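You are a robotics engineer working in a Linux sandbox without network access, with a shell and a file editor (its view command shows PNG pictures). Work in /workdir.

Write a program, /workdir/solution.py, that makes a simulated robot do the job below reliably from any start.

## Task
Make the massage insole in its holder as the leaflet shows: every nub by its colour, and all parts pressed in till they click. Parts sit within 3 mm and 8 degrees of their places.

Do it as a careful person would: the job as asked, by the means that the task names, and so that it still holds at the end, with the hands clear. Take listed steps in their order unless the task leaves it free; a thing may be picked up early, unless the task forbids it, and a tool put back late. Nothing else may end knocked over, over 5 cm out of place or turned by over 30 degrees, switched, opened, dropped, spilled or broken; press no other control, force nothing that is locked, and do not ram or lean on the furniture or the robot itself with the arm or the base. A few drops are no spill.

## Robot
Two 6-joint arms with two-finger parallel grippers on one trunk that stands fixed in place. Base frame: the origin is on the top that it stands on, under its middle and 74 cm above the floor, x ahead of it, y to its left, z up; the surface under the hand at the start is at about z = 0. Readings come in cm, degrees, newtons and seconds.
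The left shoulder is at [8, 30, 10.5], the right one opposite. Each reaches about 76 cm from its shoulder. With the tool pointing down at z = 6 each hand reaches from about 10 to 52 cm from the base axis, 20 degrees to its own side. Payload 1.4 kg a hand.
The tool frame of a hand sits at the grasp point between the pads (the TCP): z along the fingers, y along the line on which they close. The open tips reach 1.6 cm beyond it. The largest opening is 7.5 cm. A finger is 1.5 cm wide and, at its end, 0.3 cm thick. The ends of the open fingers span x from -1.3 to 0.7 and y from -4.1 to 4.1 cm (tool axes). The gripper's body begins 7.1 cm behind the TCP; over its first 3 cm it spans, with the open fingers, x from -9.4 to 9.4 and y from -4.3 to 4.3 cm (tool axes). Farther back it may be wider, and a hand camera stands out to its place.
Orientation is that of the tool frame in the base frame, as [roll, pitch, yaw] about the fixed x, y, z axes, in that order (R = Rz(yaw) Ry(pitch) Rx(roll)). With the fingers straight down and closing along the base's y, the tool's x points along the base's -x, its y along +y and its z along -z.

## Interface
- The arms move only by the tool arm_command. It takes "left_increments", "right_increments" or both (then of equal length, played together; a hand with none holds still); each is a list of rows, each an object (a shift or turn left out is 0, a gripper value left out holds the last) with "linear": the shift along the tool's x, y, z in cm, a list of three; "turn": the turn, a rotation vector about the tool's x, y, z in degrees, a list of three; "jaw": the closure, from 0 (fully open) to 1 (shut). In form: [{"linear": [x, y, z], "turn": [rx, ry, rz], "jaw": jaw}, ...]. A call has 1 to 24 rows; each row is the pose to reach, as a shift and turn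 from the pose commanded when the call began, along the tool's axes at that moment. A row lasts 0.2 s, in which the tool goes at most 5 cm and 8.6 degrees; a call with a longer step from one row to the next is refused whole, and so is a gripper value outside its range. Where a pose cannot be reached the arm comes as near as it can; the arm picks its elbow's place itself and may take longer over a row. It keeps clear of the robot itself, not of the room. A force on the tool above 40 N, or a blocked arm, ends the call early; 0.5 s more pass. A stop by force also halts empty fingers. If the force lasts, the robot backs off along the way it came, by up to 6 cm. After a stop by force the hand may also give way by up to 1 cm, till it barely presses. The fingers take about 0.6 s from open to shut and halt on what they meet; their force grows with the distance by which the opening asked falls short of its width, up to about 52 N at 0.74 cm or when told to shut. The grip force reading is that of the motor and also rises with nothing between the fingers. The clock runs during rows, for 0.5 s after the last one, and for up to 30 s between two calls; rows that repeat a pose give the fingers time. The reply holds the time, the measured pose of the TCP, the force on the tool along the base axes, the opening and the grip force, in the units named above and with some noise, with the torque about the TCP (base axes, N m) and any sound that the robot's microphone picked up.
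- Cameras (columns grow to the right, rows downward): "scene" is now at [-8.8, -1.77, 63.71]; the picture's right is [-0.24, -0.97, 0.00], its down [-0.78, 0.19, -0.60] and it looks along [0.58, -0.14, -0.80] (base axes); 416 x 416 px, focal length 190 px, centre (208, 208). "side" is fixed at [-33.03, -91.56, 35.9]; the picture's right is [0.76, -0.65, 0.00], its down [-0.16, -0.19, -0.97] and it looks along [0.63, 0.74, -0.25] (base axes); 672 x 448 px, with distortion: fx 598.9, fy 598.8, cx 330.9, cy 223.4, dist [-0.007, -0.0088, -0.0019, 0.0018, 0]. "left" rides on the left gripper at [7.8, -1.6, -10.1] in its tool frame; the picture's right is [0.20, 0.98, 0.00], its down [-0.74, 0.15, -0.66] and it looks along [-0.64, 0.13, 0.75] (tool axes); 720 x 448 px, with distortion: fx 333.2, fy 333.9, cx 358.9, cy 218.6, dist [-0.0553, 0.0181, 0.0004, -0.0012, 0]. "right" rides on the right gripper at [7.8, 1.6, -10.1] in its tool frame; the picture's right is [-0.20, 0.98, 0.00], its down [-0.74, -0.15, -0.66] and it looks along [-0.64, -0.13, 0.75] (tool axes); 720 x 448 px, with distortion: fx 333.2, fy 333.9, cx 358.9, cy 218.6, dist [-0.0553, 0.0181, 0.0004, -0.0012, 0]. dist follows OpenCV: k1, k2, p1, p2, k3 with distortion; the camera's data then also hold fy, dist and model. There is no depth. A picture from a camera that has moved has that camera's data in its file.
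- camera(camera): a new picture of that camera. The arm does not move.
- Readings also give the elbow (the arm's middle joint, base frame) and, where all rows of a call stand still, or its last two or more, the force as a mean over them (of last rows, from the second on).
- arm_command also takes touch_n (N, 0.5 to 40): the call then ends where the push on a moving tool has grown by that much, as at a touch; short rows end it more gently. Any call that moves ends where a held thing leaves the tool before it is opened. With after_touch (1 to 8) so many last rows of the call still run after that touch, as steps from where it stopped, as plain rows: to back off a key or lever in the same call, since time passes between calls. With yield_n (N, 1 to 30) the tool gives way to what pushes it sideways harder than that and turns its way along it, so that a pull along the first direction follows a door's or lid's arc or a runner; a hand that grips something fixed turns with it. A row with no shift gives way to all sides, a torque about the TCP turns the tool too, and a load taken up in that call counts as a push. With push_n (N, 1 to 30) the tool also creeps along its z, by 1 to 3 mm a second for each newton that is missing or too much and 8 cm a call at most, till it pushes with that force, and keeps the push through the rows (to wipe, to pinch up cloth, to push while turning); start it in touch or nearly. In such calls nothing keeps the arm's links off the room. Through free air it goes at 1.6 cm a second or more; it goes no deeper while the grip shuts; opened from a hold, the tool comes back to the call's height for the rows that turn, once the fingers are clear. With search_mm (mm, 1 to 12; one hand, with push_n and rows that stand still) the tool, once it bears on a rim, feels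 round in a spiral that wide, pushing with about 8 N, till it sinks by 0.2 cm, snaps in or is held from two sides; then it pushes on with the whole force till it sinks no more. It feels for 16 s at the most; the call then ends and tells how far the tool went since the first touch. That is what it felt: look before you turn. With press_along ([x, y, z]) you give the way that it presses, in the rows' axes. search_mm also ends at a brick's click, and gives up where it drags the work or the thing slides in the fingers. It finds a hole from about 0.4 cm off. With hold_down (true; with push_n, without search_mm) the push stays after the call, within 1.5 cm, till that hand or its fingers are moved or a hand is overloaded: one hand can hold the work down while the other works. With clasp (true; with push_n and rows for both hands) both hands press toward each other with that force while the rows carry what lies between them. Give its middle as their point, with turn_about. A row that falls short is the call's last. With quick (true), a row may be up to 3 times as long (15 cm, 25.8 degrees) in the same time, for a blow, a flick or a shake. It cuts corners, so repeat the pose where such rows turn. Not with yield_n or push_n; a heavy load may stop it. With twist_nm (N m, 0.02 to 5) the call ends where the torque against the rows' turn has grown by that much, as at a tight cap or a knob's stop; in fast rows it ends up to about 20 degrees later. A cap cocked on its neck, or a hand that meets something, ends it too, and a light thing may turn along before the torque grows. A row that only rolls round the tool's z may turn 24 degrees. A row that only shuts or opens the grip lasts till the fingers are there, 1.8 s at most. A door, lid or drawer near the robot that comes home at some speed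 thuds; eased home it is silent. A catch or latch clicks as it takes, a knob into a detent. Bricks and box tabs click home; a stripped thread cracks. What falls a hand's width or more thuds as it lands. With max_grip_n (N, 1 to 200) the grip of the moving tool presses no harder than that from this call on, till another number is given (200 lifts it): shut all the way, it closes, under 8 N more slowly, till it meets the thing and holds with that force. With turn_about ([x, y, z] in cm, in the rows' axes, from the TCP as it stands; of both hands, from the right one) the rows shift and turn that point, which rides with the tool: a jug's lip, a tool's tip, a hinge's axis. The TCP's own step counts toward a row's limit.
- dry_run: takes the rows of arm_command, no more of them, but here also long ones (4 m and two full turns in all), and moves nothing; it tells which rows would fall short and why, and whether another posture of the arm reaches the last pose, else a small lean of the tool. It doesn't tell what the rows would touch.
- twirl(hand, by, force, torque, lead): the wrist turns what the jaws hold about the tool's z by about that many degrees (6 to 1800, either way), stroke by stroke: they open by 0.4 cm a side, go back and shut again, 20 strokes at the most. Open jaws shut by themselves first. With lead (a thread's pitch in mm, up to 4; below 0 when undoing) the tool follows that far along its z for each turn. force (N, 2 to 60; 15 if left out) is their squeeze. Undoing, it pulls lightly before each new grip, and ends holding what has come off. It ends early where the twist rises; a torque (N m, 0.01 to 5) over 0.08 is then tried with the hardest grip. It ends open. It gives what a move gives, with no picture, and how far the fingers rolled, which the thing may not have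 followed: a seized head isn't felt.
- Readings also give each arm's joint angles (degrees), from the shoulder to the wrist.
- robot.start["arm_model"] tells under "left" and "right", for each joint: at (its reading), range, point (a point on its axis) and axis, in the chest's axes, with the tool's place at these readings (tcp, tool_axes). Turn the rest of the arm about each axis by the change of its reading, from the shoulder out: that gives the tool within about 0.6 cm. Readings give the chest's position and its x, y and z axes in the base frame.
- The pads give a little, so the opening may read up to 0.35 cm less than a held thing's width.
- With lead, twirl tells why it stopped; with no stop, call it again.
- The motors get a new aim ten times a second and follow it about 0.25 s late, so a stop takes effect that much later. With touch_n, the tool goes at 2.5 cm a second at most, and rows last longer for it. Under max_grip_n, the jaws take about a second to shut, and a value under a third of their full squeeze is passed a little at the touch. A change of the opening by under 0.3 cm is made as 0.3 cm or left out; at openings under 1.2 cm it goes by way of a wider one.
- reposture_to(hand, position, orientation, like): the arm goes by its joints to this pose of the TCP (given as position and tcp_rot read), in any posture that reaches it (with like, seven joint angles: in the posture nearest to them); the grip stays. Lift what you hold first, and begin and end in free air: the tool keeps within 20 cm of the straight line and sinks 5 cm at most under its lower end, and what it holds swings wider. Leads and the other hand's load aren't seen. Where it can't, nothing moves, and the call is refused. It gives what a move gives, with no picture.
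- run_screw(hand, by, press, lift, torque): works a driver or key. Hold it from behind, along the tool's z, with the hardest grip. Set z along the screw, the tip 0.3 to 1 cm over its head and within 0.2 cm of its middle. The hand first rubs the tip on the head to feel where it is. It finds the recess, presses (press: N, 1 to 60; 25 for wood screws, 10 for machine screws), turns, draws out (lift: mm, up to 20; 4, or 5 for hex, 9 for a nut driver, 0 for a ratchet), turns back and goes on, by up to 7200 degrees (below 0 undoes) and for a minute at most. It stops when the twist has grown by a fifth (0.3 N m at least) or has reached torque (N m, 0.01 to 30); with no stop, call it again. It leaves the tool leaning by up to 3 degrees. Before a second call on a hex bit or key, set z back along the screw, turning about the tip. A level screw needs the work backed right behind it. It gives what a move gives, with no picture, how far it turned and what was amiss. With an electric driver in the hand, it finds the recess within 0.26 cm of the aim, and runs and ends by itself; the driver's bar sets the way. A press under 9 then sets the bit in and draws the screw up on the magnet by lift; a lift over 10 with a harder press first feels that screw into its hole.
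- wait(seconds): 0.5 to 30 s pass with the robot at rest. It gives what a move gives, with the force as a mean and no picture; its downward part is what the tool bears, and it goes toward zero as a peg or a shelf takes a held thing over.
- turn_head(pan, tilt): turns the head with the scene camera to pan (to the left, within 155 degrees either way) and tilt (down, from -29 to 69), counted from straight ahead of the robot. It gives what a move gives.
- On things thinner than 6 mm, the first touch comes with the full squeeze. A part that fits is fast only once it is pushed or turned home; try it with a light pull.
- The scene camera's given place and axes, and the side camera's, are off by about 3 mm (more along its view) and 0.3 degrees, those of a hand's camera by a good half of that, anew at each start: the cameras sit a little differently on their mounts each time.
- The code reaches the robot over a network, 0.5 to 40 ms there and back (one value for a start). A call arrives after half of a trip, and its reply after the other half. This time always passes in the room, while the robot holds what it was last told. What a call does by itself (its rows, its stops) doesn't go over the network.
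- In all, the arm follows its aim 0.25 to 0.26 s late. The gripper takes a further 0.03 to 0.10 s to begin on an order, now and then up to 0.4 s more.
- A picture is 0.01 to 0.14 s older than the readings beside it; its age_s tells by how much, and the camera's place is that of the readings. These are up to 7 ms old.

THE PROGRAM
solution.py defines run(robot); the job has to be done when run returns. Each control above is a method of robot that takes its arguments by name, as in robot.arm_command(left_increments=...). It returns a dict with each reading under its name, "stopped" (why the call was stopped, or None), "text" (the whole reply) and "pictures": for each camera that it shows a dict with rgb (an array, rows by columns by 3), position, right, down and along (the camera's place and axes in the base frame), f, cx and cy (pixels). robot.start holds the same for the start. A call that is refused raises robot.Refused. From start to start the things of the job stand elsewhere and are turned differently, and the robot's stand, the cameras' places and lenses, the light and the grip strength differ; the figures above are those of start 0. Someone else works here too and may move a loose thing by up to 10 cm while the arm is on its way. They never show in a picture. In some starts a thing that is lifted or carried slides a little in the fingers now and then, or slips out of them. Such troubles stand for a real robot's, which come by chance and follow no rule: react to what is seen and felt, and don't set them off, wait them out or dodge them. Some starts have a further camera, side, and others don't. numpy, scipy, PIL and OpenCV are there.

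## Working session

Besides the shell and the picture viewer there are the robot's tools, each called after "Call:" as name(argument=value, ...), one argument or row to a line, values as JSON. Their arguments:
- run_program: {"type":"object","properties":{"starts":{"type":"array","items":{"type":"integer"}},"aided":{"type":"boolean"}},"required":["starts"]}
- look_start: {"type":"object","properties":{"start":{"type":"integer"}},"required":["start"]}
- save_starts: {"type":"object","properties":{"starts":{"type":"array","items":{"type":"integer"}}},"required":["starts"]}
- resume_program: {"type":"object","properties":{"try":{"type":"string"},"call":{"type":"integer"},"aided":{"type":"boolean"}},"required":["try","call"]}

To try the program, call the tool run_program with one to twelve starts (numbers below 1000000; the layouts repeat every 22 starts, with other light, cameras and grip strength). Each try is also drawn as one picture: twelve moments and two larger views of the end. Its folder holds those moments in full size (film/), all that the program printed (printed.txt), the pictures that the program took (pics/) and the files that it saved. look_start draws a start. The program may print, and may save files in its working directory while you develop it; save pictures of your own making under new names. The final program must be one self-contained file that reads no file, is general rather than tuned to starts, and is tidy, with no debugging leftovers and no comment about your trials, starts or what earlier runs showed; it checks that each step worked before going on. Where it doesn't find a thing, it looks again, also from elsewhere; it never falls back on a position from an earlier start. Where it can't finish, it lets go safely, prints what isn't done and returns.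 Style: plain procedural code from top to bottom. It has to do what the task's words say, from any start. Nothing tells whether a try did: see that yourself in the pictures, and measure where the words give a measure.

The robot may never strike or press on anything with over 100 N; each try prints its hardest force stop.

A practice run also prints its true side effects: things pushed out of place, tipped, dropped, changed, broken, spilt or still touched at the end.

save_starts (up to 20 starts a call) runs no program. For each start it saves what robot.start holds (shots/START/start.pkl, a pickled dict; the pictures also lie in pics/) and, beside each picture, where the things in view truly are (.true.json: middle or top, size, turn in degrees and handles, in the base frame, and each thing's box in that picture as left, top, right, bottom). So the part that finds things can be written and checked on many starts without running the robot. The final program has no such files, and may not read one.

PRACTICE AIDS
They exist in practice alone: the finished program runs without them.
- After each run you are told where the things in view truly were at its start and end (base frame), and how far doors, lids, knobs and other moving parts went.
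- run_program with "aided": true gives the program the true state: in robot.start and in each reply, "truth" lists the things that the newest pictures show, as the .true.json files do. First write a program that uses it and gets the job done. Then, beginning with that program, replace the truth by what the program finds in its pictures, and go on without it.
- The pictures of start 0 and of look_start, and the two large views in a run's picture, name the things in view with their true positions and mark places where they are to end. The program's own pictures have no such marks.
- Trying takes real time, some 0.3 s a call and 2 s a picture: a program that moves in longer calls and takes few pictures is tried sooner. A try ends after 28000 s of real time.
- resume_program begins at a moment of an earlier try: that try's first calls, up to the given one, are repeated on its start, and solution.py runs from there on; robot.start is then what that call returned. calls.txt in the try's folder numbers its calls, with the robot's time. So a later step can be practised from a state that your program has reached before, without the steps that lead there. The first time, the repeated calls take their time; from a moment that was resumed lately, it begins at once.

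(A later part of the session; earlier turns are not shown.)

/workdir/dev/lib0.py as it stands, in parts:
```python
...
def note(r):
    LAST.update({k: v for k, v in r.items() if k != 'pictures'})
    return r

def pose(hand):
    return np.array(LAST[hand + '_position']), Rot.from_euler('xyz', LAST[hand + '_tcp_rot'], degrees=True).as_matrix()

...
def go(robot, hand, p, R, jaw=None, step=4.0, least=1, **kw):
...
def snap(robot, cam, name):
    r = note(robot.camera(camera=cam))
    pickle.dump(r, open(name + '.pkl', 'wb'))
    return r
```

```bash
cd /workdir; ls -R runs | head -70; head -5 runs/003_start1/printed.txt; head -20 runs/003_start1/calls.txt | cut -c1-200
```

```text
runs:
003_start1

runs/003_start1:
calls.txt
film
film.png
foot1.pkl
foot2.pkl
foot3.pkl
hold1.pkl
hold2.pkl
leaf1.pkl
leaf2.pkl
leaf3.pkl
leaf4.pkl
nubs1.pkl
nubs2.pkl
nubs3.pkl
parts1.pkl
parts2.pkl
pics
printed.txt
solution.py

runs/003_start1/film:
00_0s.png
01_7s.png
02_7s.png
03_12s.png
04_12s.png
05_19s.png
06_19s.png
07_24s.png
08_24s.png
09_29s.png
10_29s.png
11_29s.png

runs/003_start1/pics:
000_left.json
000_left.png
000_right.json
000_right.png
000_scene.json
000_scene.png
000_side.json
000_side.png
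003_right.json
003_right.png
005_right.json
005_right.png
007_right.json
007_right.png
010_right.json
010_right.png
012_right.json
012_right.png
014_right.json
014_right.png
018_left.json
018_left.png
020_left.json
020_left.png
022_left.json
022_left.png
025_left.json
025_left.png
027_left.json
027_left.png
/workdir/runs/003_start1 True ['Refused', 'start']
go right [ 40 -20  18] err [-0.09 -0.13 -0.66] [-0.5  1.7 -0.8] F [-2.2, 0.2, -2.0] None []
time: 1.4
left_position: [39.82, 29.5, 10.71]
left_tcp_rot: [-179.6, -0.6, -179.9]
1 1.4 s arm_command
2 2.7 s arm_command
3 2.7 s camera
4 3.7 s arm_command
5 3.7 s camera
6 4.8 s arm_command
7 4.8 s camera
8 6.5 s arm_command
9 6.5 s camera
10 8.1 s arm_command
11 8.1 s camera
12 9.4 s arm_command
13 9.4 s camera
14 10.9 s arm_command
15 11.8 s arm_command
16 11.8 s camera
17 12.8 s arm_command
18 12.8 s camera
19 15.7 s arm_command
20 15.7 s camera
```

```bash
cd /workdir; ls runs/003_start1/pics | tr '\n' ' '; python3 -c "
import cv2,numpy as np,pickle
D='runs/003_start1/'
def im(n):
    r=pickle.load(open(D+n+'.pkl','rb')); p=list(r['pictures'].values())[0]; return p['rgb'][:,:,::-1]
cv2.imwrite('tmp/a.png',np.vstack([np.hstack([im(a)[::-1,::-1] for a in row]) for row in (('leaf1','leaf2'),('leaf3','leaf4'))]))
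cv2.imwrite('tmp/b.png',np.vstack([np.hstack([im(a) for a in row]) for row in (('nubs1','nubs2'),('nubs3','foot1'),('foot2','foot3'))]))
cv2.imwrite('tmp/c.png',np.vstack([np.hstack([im(a) for a in row]) for row in (('parts1','parts2'),('hold1','hold2'))]))
r=pickle.load(open(D+'foot1.pkl','rb')); print(r['truth'])
"
```

```text
000_left.json 000_left.png 000_right.json 000_right.png 000_scene.json 000_scene.png 000_side.json 000_side.png 003_right.json 003_right.png 005_right.json 005_right.png 007_right.json 007_right.png 010_right.json 010_right.png 012_right.json 012_right.png 014_right.json 014_right.png 018_left.json 018_left.png 020_left.json 020_left.png 022_left.json 022_left.png 025_left.json 025_left.png 027_left.json 027_left.png 031_left.json 031_left.png 033_left.json 033_left.png 035_left.json 035_left.png [{'name': 'insole holder', 'centre': [32.0, 7.7, 1.5], 'size': [13.0, 28.4, 2.9], 'yaw': -94.0, 'tilt': 0, 'foot_top_z': [0.0, 2.9]}, {'name': 'moulded footbed', 'centre': [31.8, 26.6, 2.1], 'size': [9.2, 25.3, 0.8], 'yaw': -88.0, 'tilt': 0, 'foot_top_z': [1.7, 2.5]}, {'name': 'heel cushion', 'centre': [24.2, 39.2, 1.9], 'size': [4.0, 4.0, 1.6], 'yaw': -88.0, 'tilt': 0, 'foot_top_z': [1.1, 2.8]}, {'name': 'arch support', 'centre': [36.2, 39.6, 2.1], 'size': [2.6, 4.7, 1.9], 'yaw': -88.0, 'tilt': 0, 'foot_top_z': [1.1, 3.0]}, {'name': 'black massage nub', 'centre': [27.9, -15.5, 2.1], 'size': [1.2, 1.2, 1.9], 'yaw': -92.0, 'tilt': 0, 'foot_top_z': [1.1, 3.0]}, {'name': 'yellow massage nub', 'centre': [39.9, -16.0, 2.1], 'size': [1.2, 1.2, 1.9], 'yaw': -92.0, 'tilt': 0, 'foot_top_z': [1.1, 3.0]}, {'name': 'blue massage nub', 'centre': [21.9, -15.3, 2.1], 'size': [1.2, 1.2, 1.9], 'yaw': -92.0, 'tilt': 0, 'foot_top_z': [1.1, 3.0]}, {'name': 'black massage nub',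 'centre': [33.7, -21.7, 2.1], 'size': [1.2, 1.2, 1.9], 'yaw': -92.0, 'tilt': 0, 'foot_top_z': [1.1, 3.0]}, {'name': 'yellow massage nub', 'centre': [27.7, -21.5, 2.1], 'size': [1.2, 1.2, 1.9], 'yaw': -92.0, 'tilt': 0, 'foot_top_z': [1.1, 3.0]}, {'name': 'yellow massage nub', 'centre': [21.7, -21.3, 2.1], 'size': [1.2, 1.2, 1.9], 'yaw': -92.0, 'tilt': 0, 'foot_top_z': [1.1, 3.0]}, {'name': 'blue massage nub', 'centre': [33.5, -27.7, 2.1], 'size': [1.2, 1.2, 1.9], 'yaw': -92.0, 'tilt': 0, 'foot_top_z': [1.1, 3.0]}, {'name': 'blue massage nub', 'centre': [27.5, -27.5, 2.1], 'size': [1.2, 1.2, 1.9], 'yaw': -92.0, 'tilt': 0, 'foot_top_z': [1.1, 3.0]}, {'name': 'black massage nub', 'centre': [21.5, -27.3, 2.1], 'size': [1.2, 1.2, 1.9], 'yaw': -92.0, 'tilt': 0, 'foot_top_z': [1.1, 3.0]}, {'name': 'black massage nub', 'centre': [33.9, -15.7, 2.1], 'size': [1.2, 1.2, 1.9], 'yaw': -92.0, 'tilt': 0, 'foot_top_z': [1.1, 3.0]}, {'name': 'nub board', 'centre': [30.6, -23.1, 0.9], 'size': [25.0, 29.0, 1.8], 'yaw': -92.0, 'tilt': 0, 'foot_top_z': [0.0, 1.8]}, {'name': 'footbed board', 'centre': [31.5, 32.4, 0.9], 'size': [25.0, 29.0, 1.8], 'yaw': -88.0, 'tilt': 0, 'foot_top_z': [0.0, 1.8]}]
```

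View /workdir/tmp/a.png

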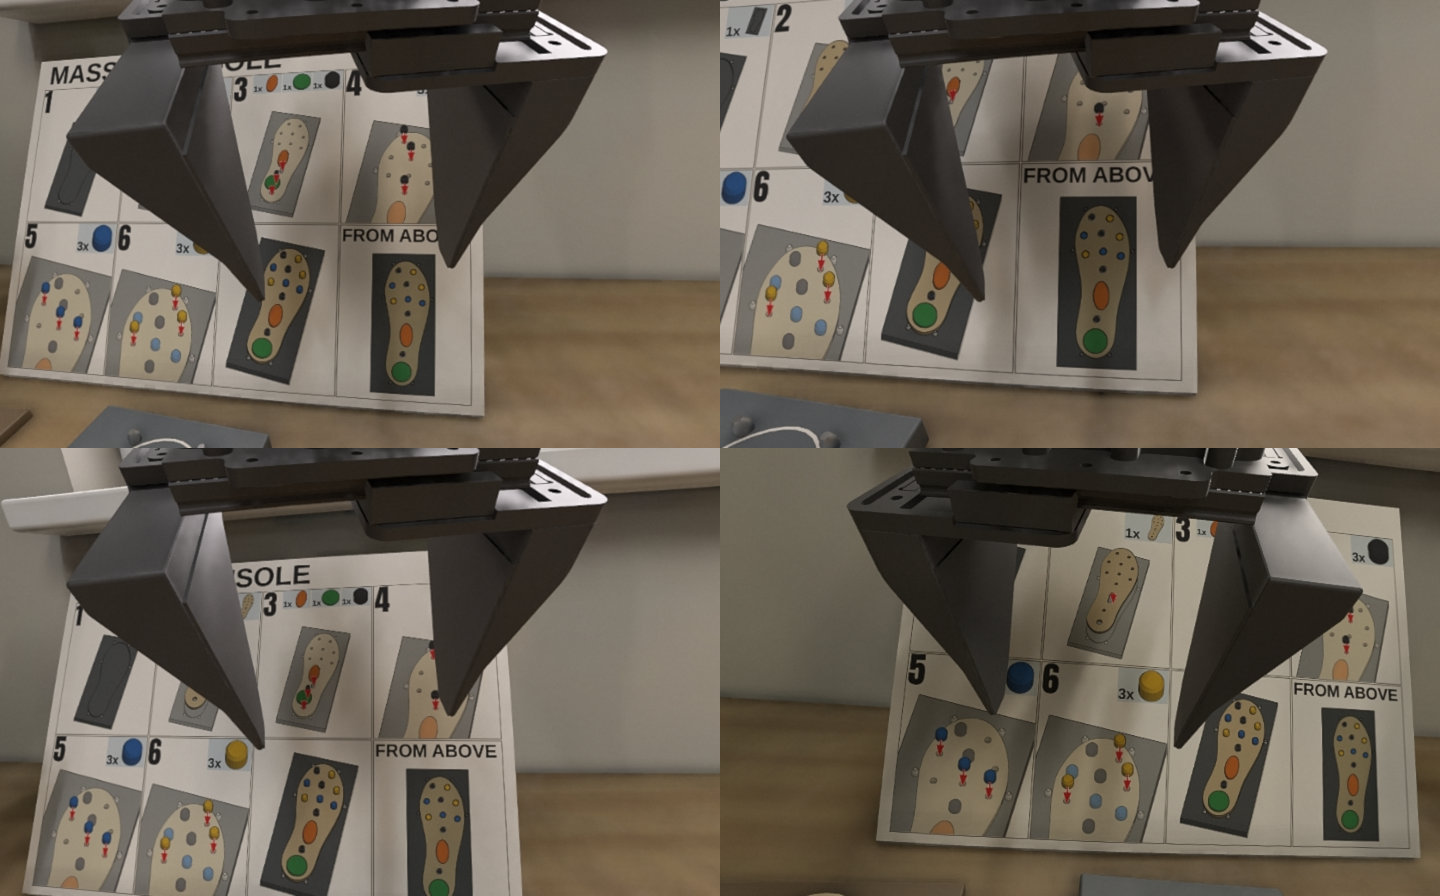

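View /workdir/tmp/b.png

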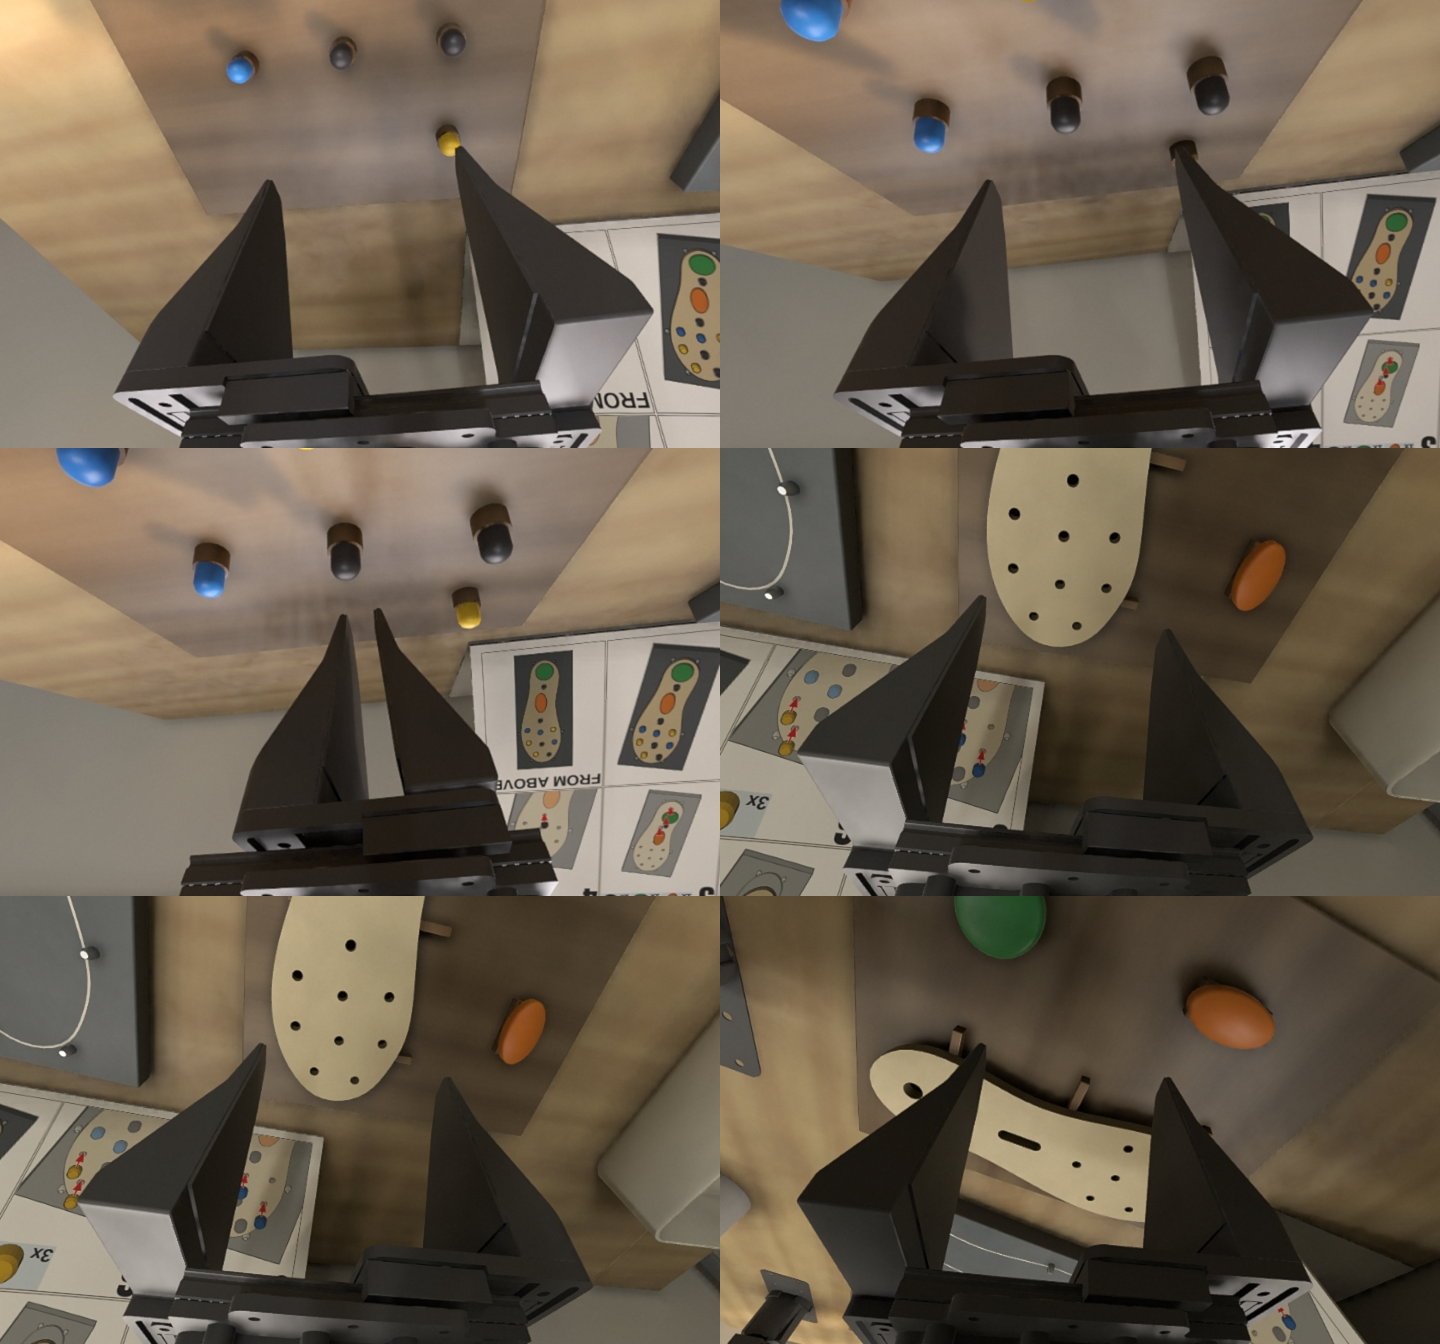

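View /workdir/tmp/c.png

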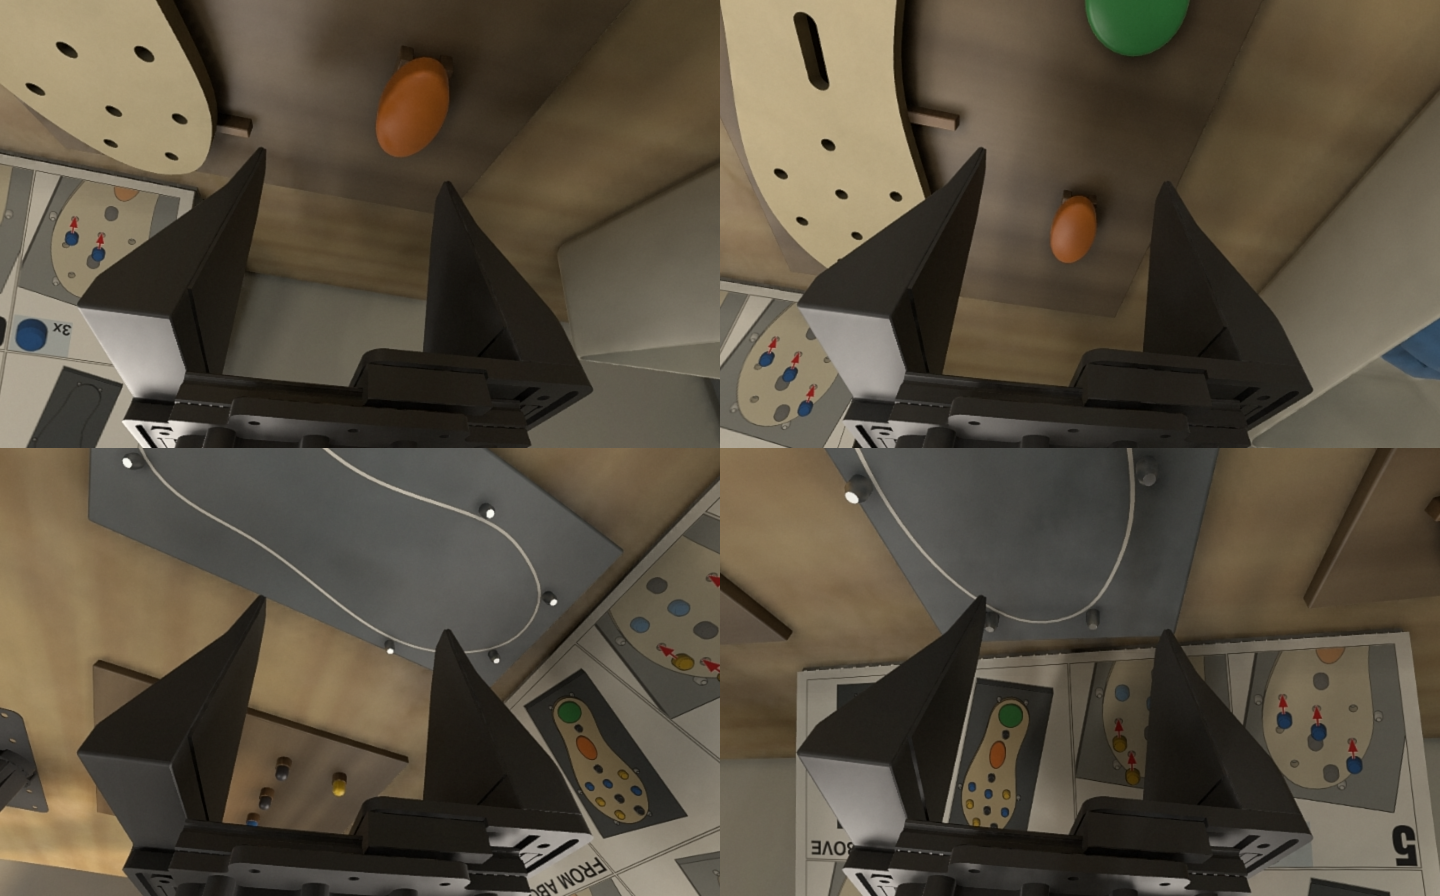

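```bash
cd /workdir/dev; cat > aik.py <<'EOF'
import numpy as np
def tool(yaw, tilt=0.0, roll=0.0):
    from scipy.spatial.transform import Rotation as Rot
    return Rot.from_euler('ZYX', [yaw, -tilt, roll], degrees=True).as_matrix() @ np.diag([-1., 1, -1])
def aik(hand,p,R):
    s=1 if hand=='left' else -1
    U=np.asarray(p,float)-16.5*R[:,2]-4.4*R[:,0]-[6,30*s,10.5]
    a=np.arctan2(U[1],U[0]); rad=np.array([np.cos(a),np.sin(a),0]); lat=np.array([-np.sin(a),np.cos(a),0])
    z=R[:,2]; pitch=np.arctan2(z@rad,-z[2])  # 0 = down
    side=np.arcsin(z@lat)
    w=np.array([U@rad-2-7.48*np.sin(pitch),U[2]+7.48*np.cos(pitch)])
    d=np.linalg.norm(w); L1,L2=26.4,25.22
    slack=L1+L2-d
    c=np.clip((d*d-L1*L1-L2*L2)/(2*L1*L2),-1,1); bend=np.arccos(c)
    up=np.arctan2(w[0],w[1])-np.arctan2(L2*np.sin(bend),L1+L2*np.cos(bend))
    j2=np.degrees(up); j4=np.degrees(bend)+13.76
    j5=180-np.degrees(pitch)-j2-j4
    ax6=rad*np.cos(pitch)+np.array([0,0,np.sin(pitch)])
    j7=np.degrees(np.arctan2(np.cross(ax6,-R[:,0])@(-z),ax6@-R[:,0]))
    return np.array([-s*np.degrees(a),j2,j4,j5,90+s*np.degrees(side),s*j7*1.0 if s==1 else -j7]),slack
if __name__=='__main__':
    import kin
    rng=np.random.default_rng(0)
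    for hand in ('left','right'):
        for k in range(3):
            q=np.array([rng.uniform(-60,60),rng.uniform(10,60),rng.uniform(40,100),rng.uniform(20,80),rng.uniform(70,110),rng.uniform(-90,90)])
            p,R,_=kin.fk(hand,q)
            print(hand,q.round(1),aik(hand,p,R)[0].round(1))
EOF
python3 aik.py
cat > ex2.py <<'EOF'

def run(robot):
    note(robot.start)
    T = {t['name']: t for t in robot.start['truth']}
    fb = np.array(T['moulded footbed']['centre']); ho = np.array(T['insole holder']['centre'])
    nub = np.mean([t['centre'] for t in robot.start['truth'] if 'nub' in t['name']], 0)
    n = [0]
    def view(hand, target, yaw, tilt, h, tag, lead=0.35, roll=0):
        R = tool(yaw, tilt, roll)
        cam = np.array([7.8, -1.6 if hand == 'left' else 1.6, -10.1])
        ray = R @ np.array([-0.64 + 0.74 * lead, 0.1 if hand == 'left' else -0.1, 0.75 + 0.66 * lead])
        p = np.array(target) + ray * (h / ray[2]) - R @ cam
        p[2] = max(p[2], 6.5)
        go(robot, hand, p, R, jaw=0.85)
        snap(robot, hand, '%s_%s_%02d' % (tag, hand, n[0])); n[0] += 1
    A = ho[1] > 0
    go(robot, 'left', pose('left')[0] + [0, 0, 6], tool(0, 5))
    go(robot, 'right', pose('right')[0] + [0, 0, 6], tool(-50 * (not A), 5))
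    for yaw, tilt, h in [(0, 0, 26), (0, 0, 20), (0, 15, 18), (40, 5, 22), (-40, 5, 22), (-80, 0, 22), (-80, 0, 17), (-80, 15, 15), (-30, 25, 12)]:
        view('left', fb, yaw, tilt, h, 'foot')
    if A:
        for yaw, tilt, h in [(0, 5, 25), (-30, 5, 22), (-80, 0, 22), (-80, 10, 17), (-40, 20, 13)]:
            view('left', ho, yaw, tilt, h, 'hold')
    go(robot, 'left', [30, 32, 20], tool(0, 5))
    for yaw, tilt, h in [(0, 0, 26), (0, 0, 20), (0, 15, 18), (40, 5, 22), (-40, 5, 22), (70, 0, 22), (60, 0, 17), (50, 25, 13), (0, 25, 12), (0, 30, 10), (-30, 20, 14)]:
        view('right', nub, yaw - (0 if A else 20), tilt, h, 'nub')
    go(robot, 'right', [32, -22, 18], tool(20, 5))
    for yaw, tilt, h in [(20, 15, 22), (50, 15, 20), (80, 10, 20), (60, 30, 12), (40, 30, 12)]:
        view('right', ho, yaw - (0 if A else 30), tilt, h, 'hold')
    go(robot, 'right', [32, -22, 18], tool(20, 5))
    go(robot, 'right', [28, -5, 12], tool(0, 0), jaw=0.85)
    go(robot, 'left', [28, 8, 16], tool(-90, 30), jaw=0)
    snap(robot, 'left', 'finger1')
    go(robot, 'right', [28, -5, 12], tool(90, 0), jaw=0)
    snap(robot, 'left', 'finger2')
    go(robot, 'left', [30, 32, 20], tool(0, 5))
EOF
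cat lib0.py ex2.py > ../solution.py
```

```text
left [ 16.4  23.5  42.5  21.  102.5  74.3] [ 16.4  23.7  42.1  21.1 102.5  74.3]
left [ 12.8  46.5  72.6  76.1 102.6 -89.5] [ 12.7  46.5  72.7  76.  102.6 -89.5]
left [ 42.9  11.7  83.8  30.5 104.5   7.5] [ 42.8  11.8  83.7  30.5 104.5   7.4]
right [-24.   31.1  41.7  27.5  96.8  26.5] [-24.1  31.3  41.4  27.6  96.8  26.5]
right [13.8 29.2 99.8 78.9 97.4 27.1] [13.8 29.2 99.9 78.8 97.4 27. ]
right [ 22.6  29.4  48.1  63.3  91.  -34.2] [ 22.6  29.5  48.   63.3  91.  -34.2]
```

```bash
cd /workdir/dev; sed -i "s/\[28, 8, 16\], tool(-90, 30)/[28, 12, 13], tool(-90, 35)/" ex2.py; cat lib0.py ex2.py > ../solution.py
```

```text
(no output)
```

Call:
run_program(
  starts=[3,0],
  aided=true,
)

```text
start 3: the program ran to its end; ended at 70 s after 71 calls; force stops 0; side effects: none; picture: runs/004_start3/film.png
truly, at the start (base frame, cm): insole holder middle [30.6, 5.7, 1.5], turned -91.0 degrees; moulded footbed middle [31.9, 25.9, 2.1], turned -92.0 degrees; heel cushion middle [25.3, 38.9, 1.9], turned -92.0 degrees; arch support middle [37.3, 38.5, 2.1], turned -92.0 degrees; black massage nub middle [27.7, -13.5, 2.1], turned -91.0 degrees; yellow massage nub middle [39.7, -13.7, 2.1], turned -91.0 degrees; blue massage nub middle [21.7, -13.4, 2.1], turned -91.0 degrees; black massage nub middle [33.5, -19.6, 2.1], turned -91.0 degrees; yellow massage nub middle [27.5, -19.5, 2.1], turned -91.0 degrees; yellow massage nub middle [21.5, -19.4, 2.1], turned -91.0 degrees; blue massage nub middle [33.4, -25.6, 2.1], turned -91.0 degrees; blue massage nub middle [27.4, -25.5, 2.1], turned -91.0 degrees; black massage nub middle [21.4, -25.4, 2.1], turned -91.0 degrees; black massage nub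 middle [33.7, -13.6, 2.1], turned -91.0 degrees; footbed board middle [32.1, 31.7, 0.9], turned -92.0 degrees; nub board middle [30.5, -21.1, 0.9], turned -91.0 degrees
truly, at the end (base frame, cm): insole holder middle [30.6, 5.7, 1.5], turned -91.0 degrees; moulded footbed middle [31.9, 25.9, 2.1], turned -92.0 degrees; heel cushion middle [25.3, 38.9, 1.9], turned -92.0 degrees; arch support middle [37.3, 38.5, 2.1], turned -92.0 degrees; black massage nub middle [27.7, -13.5, 2.1], turned -91.0 degrees; yellow massage nub middle [39.7, -13.7, 2.1], turned -91.0 degrees; blue massage nub middle [21.7, -13.4, 2.1], turned -91.0 degrees; black massage nub middle [33.5, -19.6, 2.1], turned -91.0 degrees; yellow massage nub middle [27.5, -19.5, 2.1], turned -91.0 degrees; yellow massage nub middle [21.5, -19.4, 2.1], turned -91.0 degrees; blue massage nub middle [33.4, -25.6, 2.1], turned -91.0 degrees; blue massage nub middle [27.4, -25.5, 2.1], turned -91.0 degrees; black massage nub middle [21.4, -25.4, 2.1], turned -91.0 degrees; black massage nub middle [33.7, -13.6, 2.1], turned -91.0 degrees; footbed board middle [32.1, 31.7, 0.9], turned -92.0 degrees; nub board middle [30.5, -21.1, 0.9], turned -91.0 degrees
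8] None []
go left [29.84  6.32 13.4 ] err [ 0.11  0.21 -0.09] [-0.3  0.1  0.3] F [-1.8, 2.7, -1.8] None []
go left [30.16  6.51  9.91] err [-0.08 -0.27 -0.43] [ 1.3  0.6 -0.4] F [3.4, -4.2, 3.1] None []
go left [30.11  6.06  7.68] err [-0.13 -0.1   0.1 ] [-0.6  0.4 -0.9] F [3.4, -2.2, 1.0] None []
go left [30 32 20] err [-0.52  0.2  -0.11] [ 0.  -0.9  0.8] F [-4.0, -0.5, -2.7] None []
go right [ 26.61 -18.07  17.89] err [0.29 0.32 0.07] [ 0.5 -1.1  0.2] F [2.9, 0.9, 2.0] None []
go right [ 28.94 -18.68  11.89] err [-0.58 -0.16  0.7 ] [-0.3  0.5 -0.1] F [0.2, 0.9, 2.3] None []
go right [ 25.87 -18.6   12.25] err [ 0.13 -0.22 -0.35] [-0.2  0.9  0.1] F [2.8, 2.7, 1.6] None []
go right [ 26.76 -19.96  14.61] err [-0.04 -0.09 -0.23] [-0.3 -0.9 -0.6] F [-3.9, -0.1, -3.2] None []
go right [ 27.7  -17.15  14.61] err [-0.08  0.14 -0.05] [0.4 0.5 0.9] F [-1.4, -0.5, -3.1] None []
go right [ 28.05 -19.6   13.89] err [ 0.46 -0.08  0.15] [-0.3 -0.3 -1.5] F [1.7, 0.6, 1.7] None []
go right [ 29.39 -18.01   8.89] err [-0.29 -0.13  0.43] [ 0.  -0.4  0.9] F [2.5, 0.1, 2.3] None []
go right [ 27.33 -20.71   9.13] err [-0.07  0.17 -0.23] [-0.5  0.7  0.5] F [1.6, 2.0, 2.2] None []
go right [ 27.72 -19.07   8.13] err [-0.16 -0.14 -0.39] [ 0.7 -0.  -0.4] F [-0.5, -2.9, -1.9] None []
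go right [ 28.27 -19.2    7.14] err [0.18 0.14 0.33] [ 0.3  0.3 -0.2] F [1.1, 0.7, 1.5] None []
go right [ 27.71 -18.23   9.17] err [-0.25 -0.09 -0.2 ] [-0.6 -0.5  0.3] F [0.5, -1.1, 0.3] None []
go right [ 32 -22  18] err [-0.09  0.09  0.05] [-0.2 -0.2 -0.3] F [-3.6, 0.3, -2.9] None []
go right [24.65  4.59 15.76] err [ 0.04 -0.1   0.41] [0.8 0.3 0.1] F [-2.3, -8.1, -3.9] None []
go right [27.13  2.74 13.76] err [ 0.06  0.05 -0.45] [-1.3  0.1 -0.2] F [2.1, 5.5, 2.1] None []
go right [29.52  3.16 12.91] err [-0.04 -0.05  0.55] [ 1.1 -0.4  0.1] F [-3.9, -4.7, -2.9] None []
go right [28.84  3.1   8.65] err [ 0.01  0.21 -0.46] [-0.7  1.   0.7] F [3.8, 4.4, 2.0] None []
go right [28.06  3.85  8.65] err [ 0.11 -0.32 -0.31] [ 0.3 -0.2 -0.2] F [-0.7, -3.3, -2.6] None []
go right [ 32 -22  18] err [-0.2   0.04  0.37] [ 0.1 -1.1 -0.5] F [-1.4, 0.2, -0.9] None []
go right [28 -5 12] err [-0.31 -0.59  0.28] [-0.5  0.9  0.4] F [-0.8, -2.1, -1.7] None []
go left [28 12 13] err [0.17 0.12 0.5 ] [-0.1 -0.1  0.8] F [-2.5, 1.3, -0.2] None []
go right [28 -5 12] err [ 0.25  0.52 -0.36] [ 0.   0.2 -1.1] F [3.5, 3.2, 1.2] None []
go left [30 32 20] err [ 0.05 -0.29 -0.48] [-0.5 -0.1 -1.6] F [-3.6, -1.9, -5.0] None []

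start 0: the program ran to its end; ended at 63 s after 61 calls; force stops 0; side effects: none; picture: runs/004_start0/film.png
truly, at the start (base frame, cm): insole holder middle [31.5, -19.1, 1.5], turned -87.0 degrees; moulded footbed middle [30.6, 7.5, 2.1], turned -93.0 degrees; heel cushion middle [24.3, 20.7, 1.9], turned -93.0 degrees; arch support middle [36.3, 20.0, 2.1], turned -93.0 degrees; black massage nub middle [26.2, -33.5, 2.1], turned -89.0 degrees; yellow massage nub middle [38.2, -33.4, 2.1], turned -89.0 degrees; blue massage nub middle [20.2, -33.6, 2.1], turned -89.0 degrees; black massage nub middle [32.3, -39.4, 2.1], turned -89.0 degrees; yellow massage nub middle [26.3, -39.5, 2.1], turned -89.0 degrees; yellow massage nub middle [20.3, -39.6, 2.1], turned -89.0 degrees; blue massage nub middle [32.3, -45.4, 2.1], turned -89.0 degrees; blue massage nub middle [26.3, -45.5, 2.1], turned -89.0 degrees; black massage nub middle [20.3, -45.6, 2.1], turned -89.0 degrees; black massage nub middle [32.2, -33.4, 2.1], turned -89.0 degrees; footbed board middle [30.9, 13.3, 0.9], turned -93.0 degrees; work t-shirt middle [30.2, 48.2, 4.8], its own corners (two of the hem, then the upper outer ends) [[31.1, 38.8, 0.8], [28.3, 49.2, 0.6], [43.1, 40.1, 1.6], [24.3, 41.3, 0.5]], the middle of its top edge [33.5, 59.2, 0.8], 12% lying open
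truly, at the end (base frame, cm): insole holder middle [31.5, -19.1, 1.5], turned -87.0 degrees; moulded footbed middle [30.6, 7.5, 2.1], turned -93.0 degrees; heel cushion middle [24.3, 20.7, 1.9], turned -93.0 degrees; arch support middle [36.3, 20.0, 2.1], turned -93.0 degrees; black massage nub middle [26.2, -33.5, 2.1], turned -89.0 degrees; yellow massage nub middle [38.2, -33.4, 2.1], turned -89.0 degrees; blue massage nub middle [20.2, -33.6, 2.1], turned -89.0 degrees; black massage nub middle [32.3, -39.4, 2.1], turned -89.0 degrees; yellow massage nub middle [26.3, -39.5, 2.1], turned -89.0 degrees; yellow massage nub middle [20.3, -39.6, 2.1], turned -89.0 degrees; blue massage nub middle [32.3, -45.4, 2.1], turned -89.0 degrees; blue massage nub middle [26.3, -45.5, 2.1], turned -89.0 degrees; black massage nub middle [20.3, -45.6, 2.1], turned -89.0 degrees; black massage nub middle [32.2, -33.4, 2.1], turned -89.0 degrees; footbed board middle [30.9, 13.3, 0.9], turned -93.0 degrees; work t-shirt middle [30.2, 48.2, 4.8], its own corners (two of the hem, then the upper outer ends) [[31.1, 38.8, 0.8], [28.3, 49.2, 0.6], [43.1, 40.1, 1.6], [24.3, 41.3, 0.5]], the middle of its top edge [33.5, 59.2, 0.8], 12% lying open
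0.4] None []
go left [30.68  6.3   9.  ] err [ 0.14 -0.28  0.47] [-0.8 -0.2 -0.5] F [-1.8, 1.7, 0.9] None []
go left [30.29  8.3   9.36] err [-0.13 -0.06 -0.68] [ 1.9  0.4 -0.1] F [3.3, -4.0, 1.1] None []
go left [29.55  8.05  8.24] err [ 0.01  0.11 -0.  ] [-0.8  0.8 -0.5] F [0.8, -1.2, 0.2] None []
go left [30 32 20] err [-0.37 -0.14 -0.06] [ 0.2 -1.1  0.2] F [-1.2, -0.4, -1.3] None []
go right [ 25.66 -37.12  18.  ] err [ 0.63 -0.24  0.03] [ 0.4 -1.  -0.6] F [1.5, -1.0, 1.0] None []
go right [ 27.64 -38.49  12.  ] err [-0.22  0.27  0.55] [-0.  -0.4 -0.4] F [-0.2, 0.8, 1.8] None []
go right [ 24.78 -37.36  12.36] err [-0.03 -0.14 -0.22] [-0.   1.3  0.3] F [2.2, 0.3, 2.0] None []
go right [ 25.16 -38.95  14.72] err [-0.36 -0.17 -0.3 ] [-0.5 -0.2 -0.7] F [-4.3, 2.0, -3.0] None []
go right [ 27.   -36.63  14.72] err [0.12 0.25 0.01] [ 0.4 -0.2  1.5] F [-1.6, 1.7, -2.0] None []
go right [ 26.49 -39.05  14.  ] err [ 0.28 -0.3   0.18] [-0.3 -0.2 -1.6] F [2.4, -0.9, 1.2] None []
go right [ 28.29 -38.02   9.  ] err [-0.2 -0.   0.4] [-0.1 -0.6  1.2] F [-1.1, -0.9, 1.1] None []
go right [ 25.44 -39.84   9.24] err [-0.12  0.17 -0.34] [ 0.1  1.5 -0.4] F [3.7, -1.0, 1.6] None []
go right [ 26.36 -38.44   8.24] err [-0.01 -0.    0.05] [ 0.4 -0.6  0.4] F [-0.1, -0.6, 1.3] None []
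go right [ 26.83 -38.75   7.25] err [-0.03  0.08  0.03] [0.2 0.3 0.1] F [2.3, -1.9, 1.0] None []
go right [ 26.64 -37.65   9.28] err [-0.08  0.05 -0.27] [-0.1 -0.5 -0.1] F [-3.5, -1.5, -3.1] None []
go right [ 32 -22  18] err [ 0.1  -0.32  0.05] [-0.5 -0.4 -1.3] F [0.3, -0.1, 0.5] None []
go right [ 25.79 -17.09  15.76] err [0.06 0.21 0.17] [0.5 1.  1.1] F [3.6, 0.4, 2.8] None []
go right [ 27.01 -19.93  13.76] err [-0.    0.03  0.09] [-0.6 -0.7 -0.2] F [2.4, 2.3, 3.1] None []
go right [ 29.29 -20.76  12.91] err [-0.22 -0.07 -0.28] [-0.1 -0.2 -0.1] F [-3.6, -1.6, -2.5] None []
go right [ 28.68 -20.48   8.65] err [0.26 0.11 0.26] [0.1 0.5 0.9] F [3.2, 0.5, 1.9] None []
go right [ 28.38 -19.43   8.65] err [0.06 0.03 0.07] [ 0.7 -0.4 -0.5] F [1.4, -0.7, 2.7] None []
go right [ 32 -22  18] err [-0.3  -0.02 -0.26] [-0.7  0.1 -0.4] F [-4.7, -1.4, -3.4] None []
go right [28 -5 12] err [-0.08 -0.59  0.26] [0.1 0.3 0.5] F [-2.4, -3.7, -0.9] None []
go left [28 12 13] err [0.02 0.28 0.55] [-0.1 -0.2  0.8] F [1.0, 0.5, 1.4] None []
go right [28 -5 12] err [ 0.32  0.63 -0.36] [-0.2  0.4 -1.1] F [5.2, 4.0, 2.1] None []
go left [30 32 20] err [ 0.15 -0.42 -0.53] [-0.8  0.4 -1.4] F [-3.3, -1.8, -2.2] None []
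```

```bash
cd /workdir; ls runs
```

```text
003_start1
004_start0
004_start3
```

```bash
cd /workdir; cat > dev/mont.py <<'EOF'
import cv2,numpy as np,pickle,sys,glob
def pic(f):
    r=pickle.load(open(f,'rb')); return list(r['pictures'].values())[0]
def montage(ims,out,cols=3,scale=1.0):
    ims=[cv2.resize(i,None,fx=scale,fy=scale,interpolation=cv2.INTER_AREA if scale<1 else cv2.INTER_CUBIC) for i in ims]
    h=max(i.shape[0] for i in ims); w=max(i.shape[1] for i in ims)
    ims=[np.pad(i,((0,h-i.shape[0]),(0,w-i.shape[1]),(0,0))) for i in ims]
    while len(ims)%cols: ims.append(np.zeros_like(ims[0]))
    cv2.imwrite(out,np.vstack([np.hstack(ims[r:r+cols]) for r in range(0,len(ims),cols)]))
if __name__=='__main__':
    out,cols,scale=sys.argv[1],int(sys.argv[2]),float(sys.argv[3])
    ims=[]
    for f in sys.argv[4:]:
        im=pic(f)['rgb'][:,:,::-1].copy() if f.endswith('pkl') else cv2.imread(f)
        cv2.putText(im,f.split('/')[-1][:-4],(5,im.shape[0]-8),0,0.7,(0,255,255),2)
        ims.append(im)
    montage(ims,out,cols,scale)
EOF
python3 dev/mont.py tmp/a.png 4 0.55 runs/004_start3/foot*.pkl runs/004_start3/hold*.pkl; python3 dev/mont.py tmp/b.png 2 1 runs/004_start3/finger*.pkl runs/004_start3/nub_right_2[13].pkl
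```

```text
(no output)
```

View /workdir/tmp/a.png

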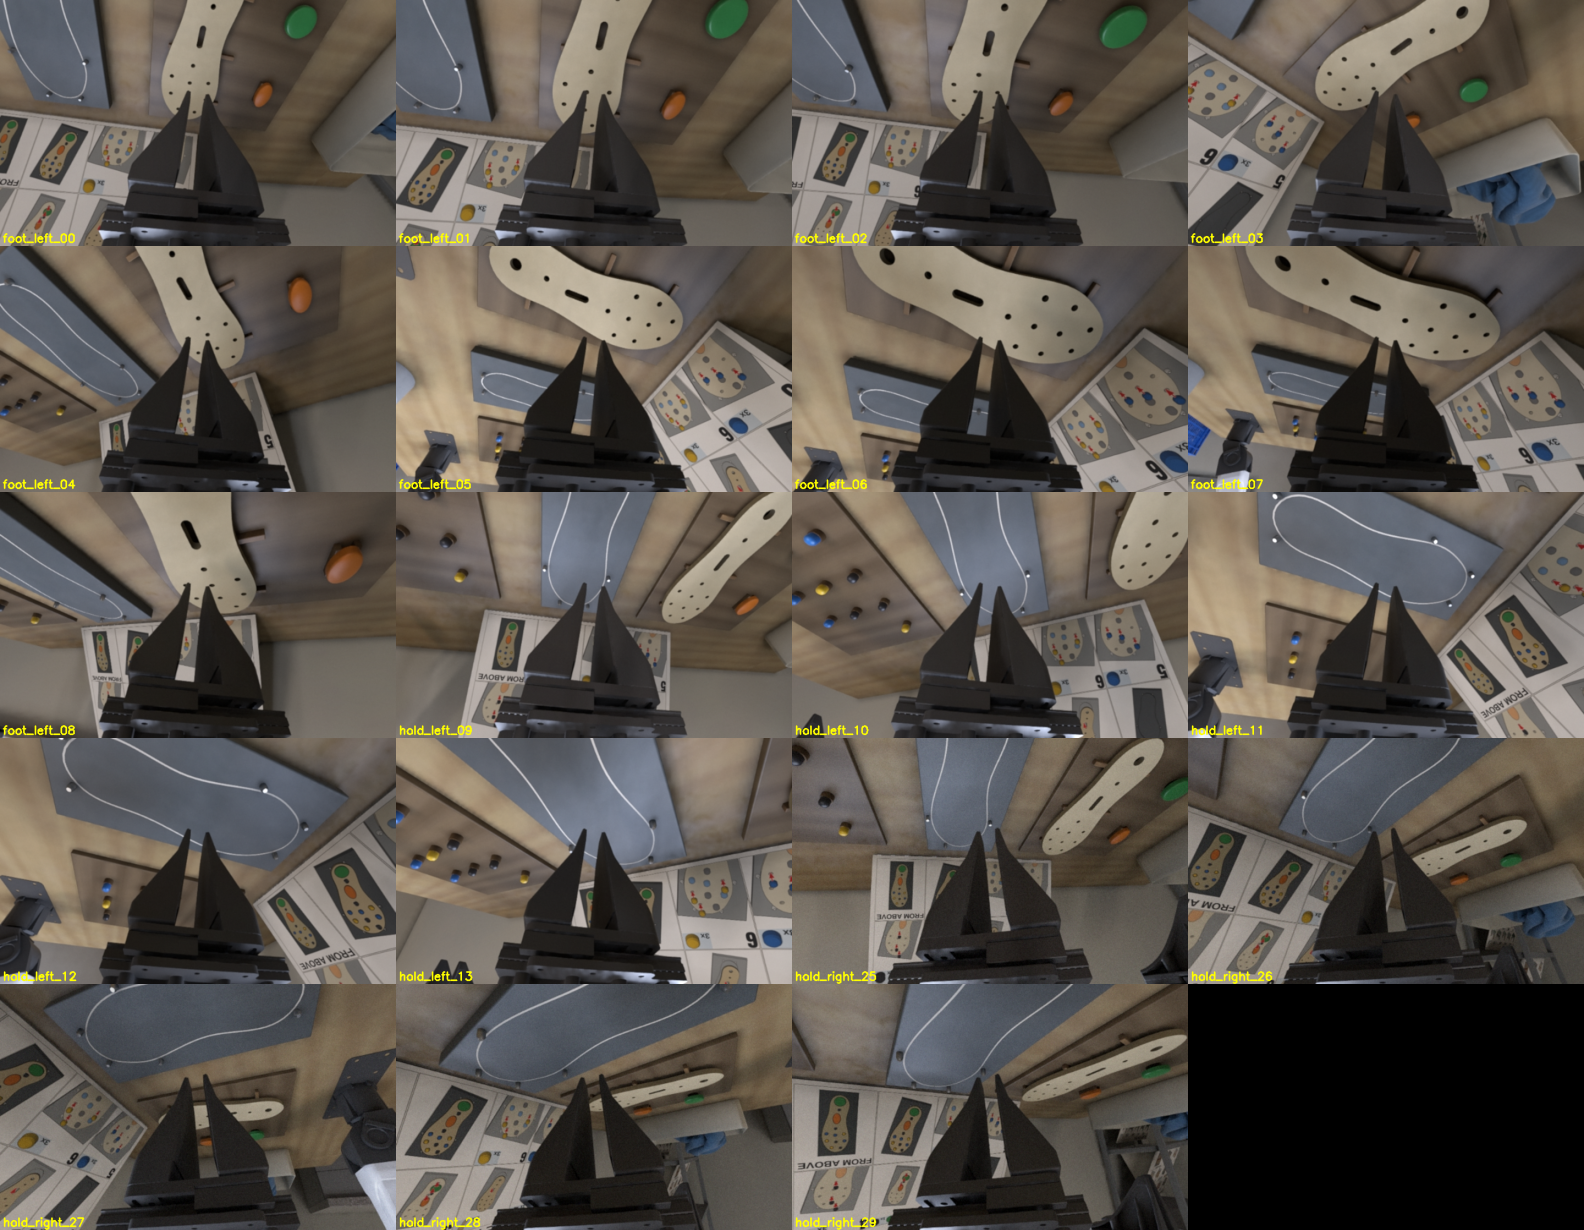

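View /workdir/tmp/b.png

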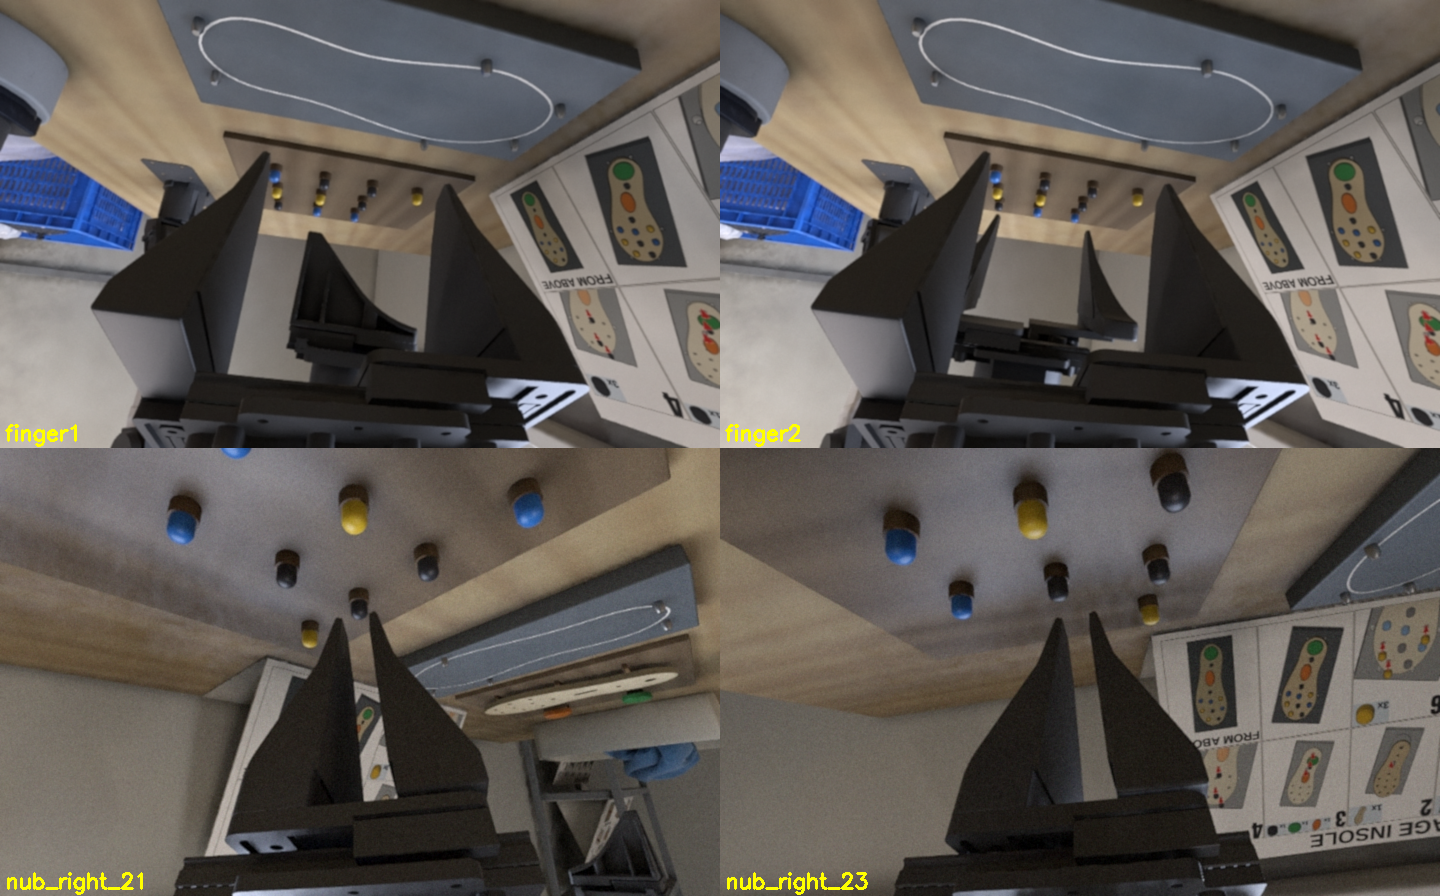

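```bash
cd /workdir; python3 -c "
import sys; sys.path.insert(0,'dev')
from mont import *
def g(im): return (255*(im/255.)**0.55).astype(np.uint8)
a=g(pic('runs/004_start0/finger1.pkl')['rgb'][200:380,260:440,::-1]); b=g(pic('runs/004_start3/finger1.pkl')['rgb'][200:380,260:440,::-1])
c=pic('runs/004_start3/nub_right_23.pkl')['rgb'][20:110,265:355,::-1]; c=cv2.resize(c,None,fx=2,fy=2,interpolation=cv2.INTER_CUBIC)
d=g(pic('runs/004_start3/finger2.pkl')['rgb'][200:380,260:440,::-1])
montage([a,b,c,d],'tmp/a.png',2,3.5)
"
```

```text
(no output)
```

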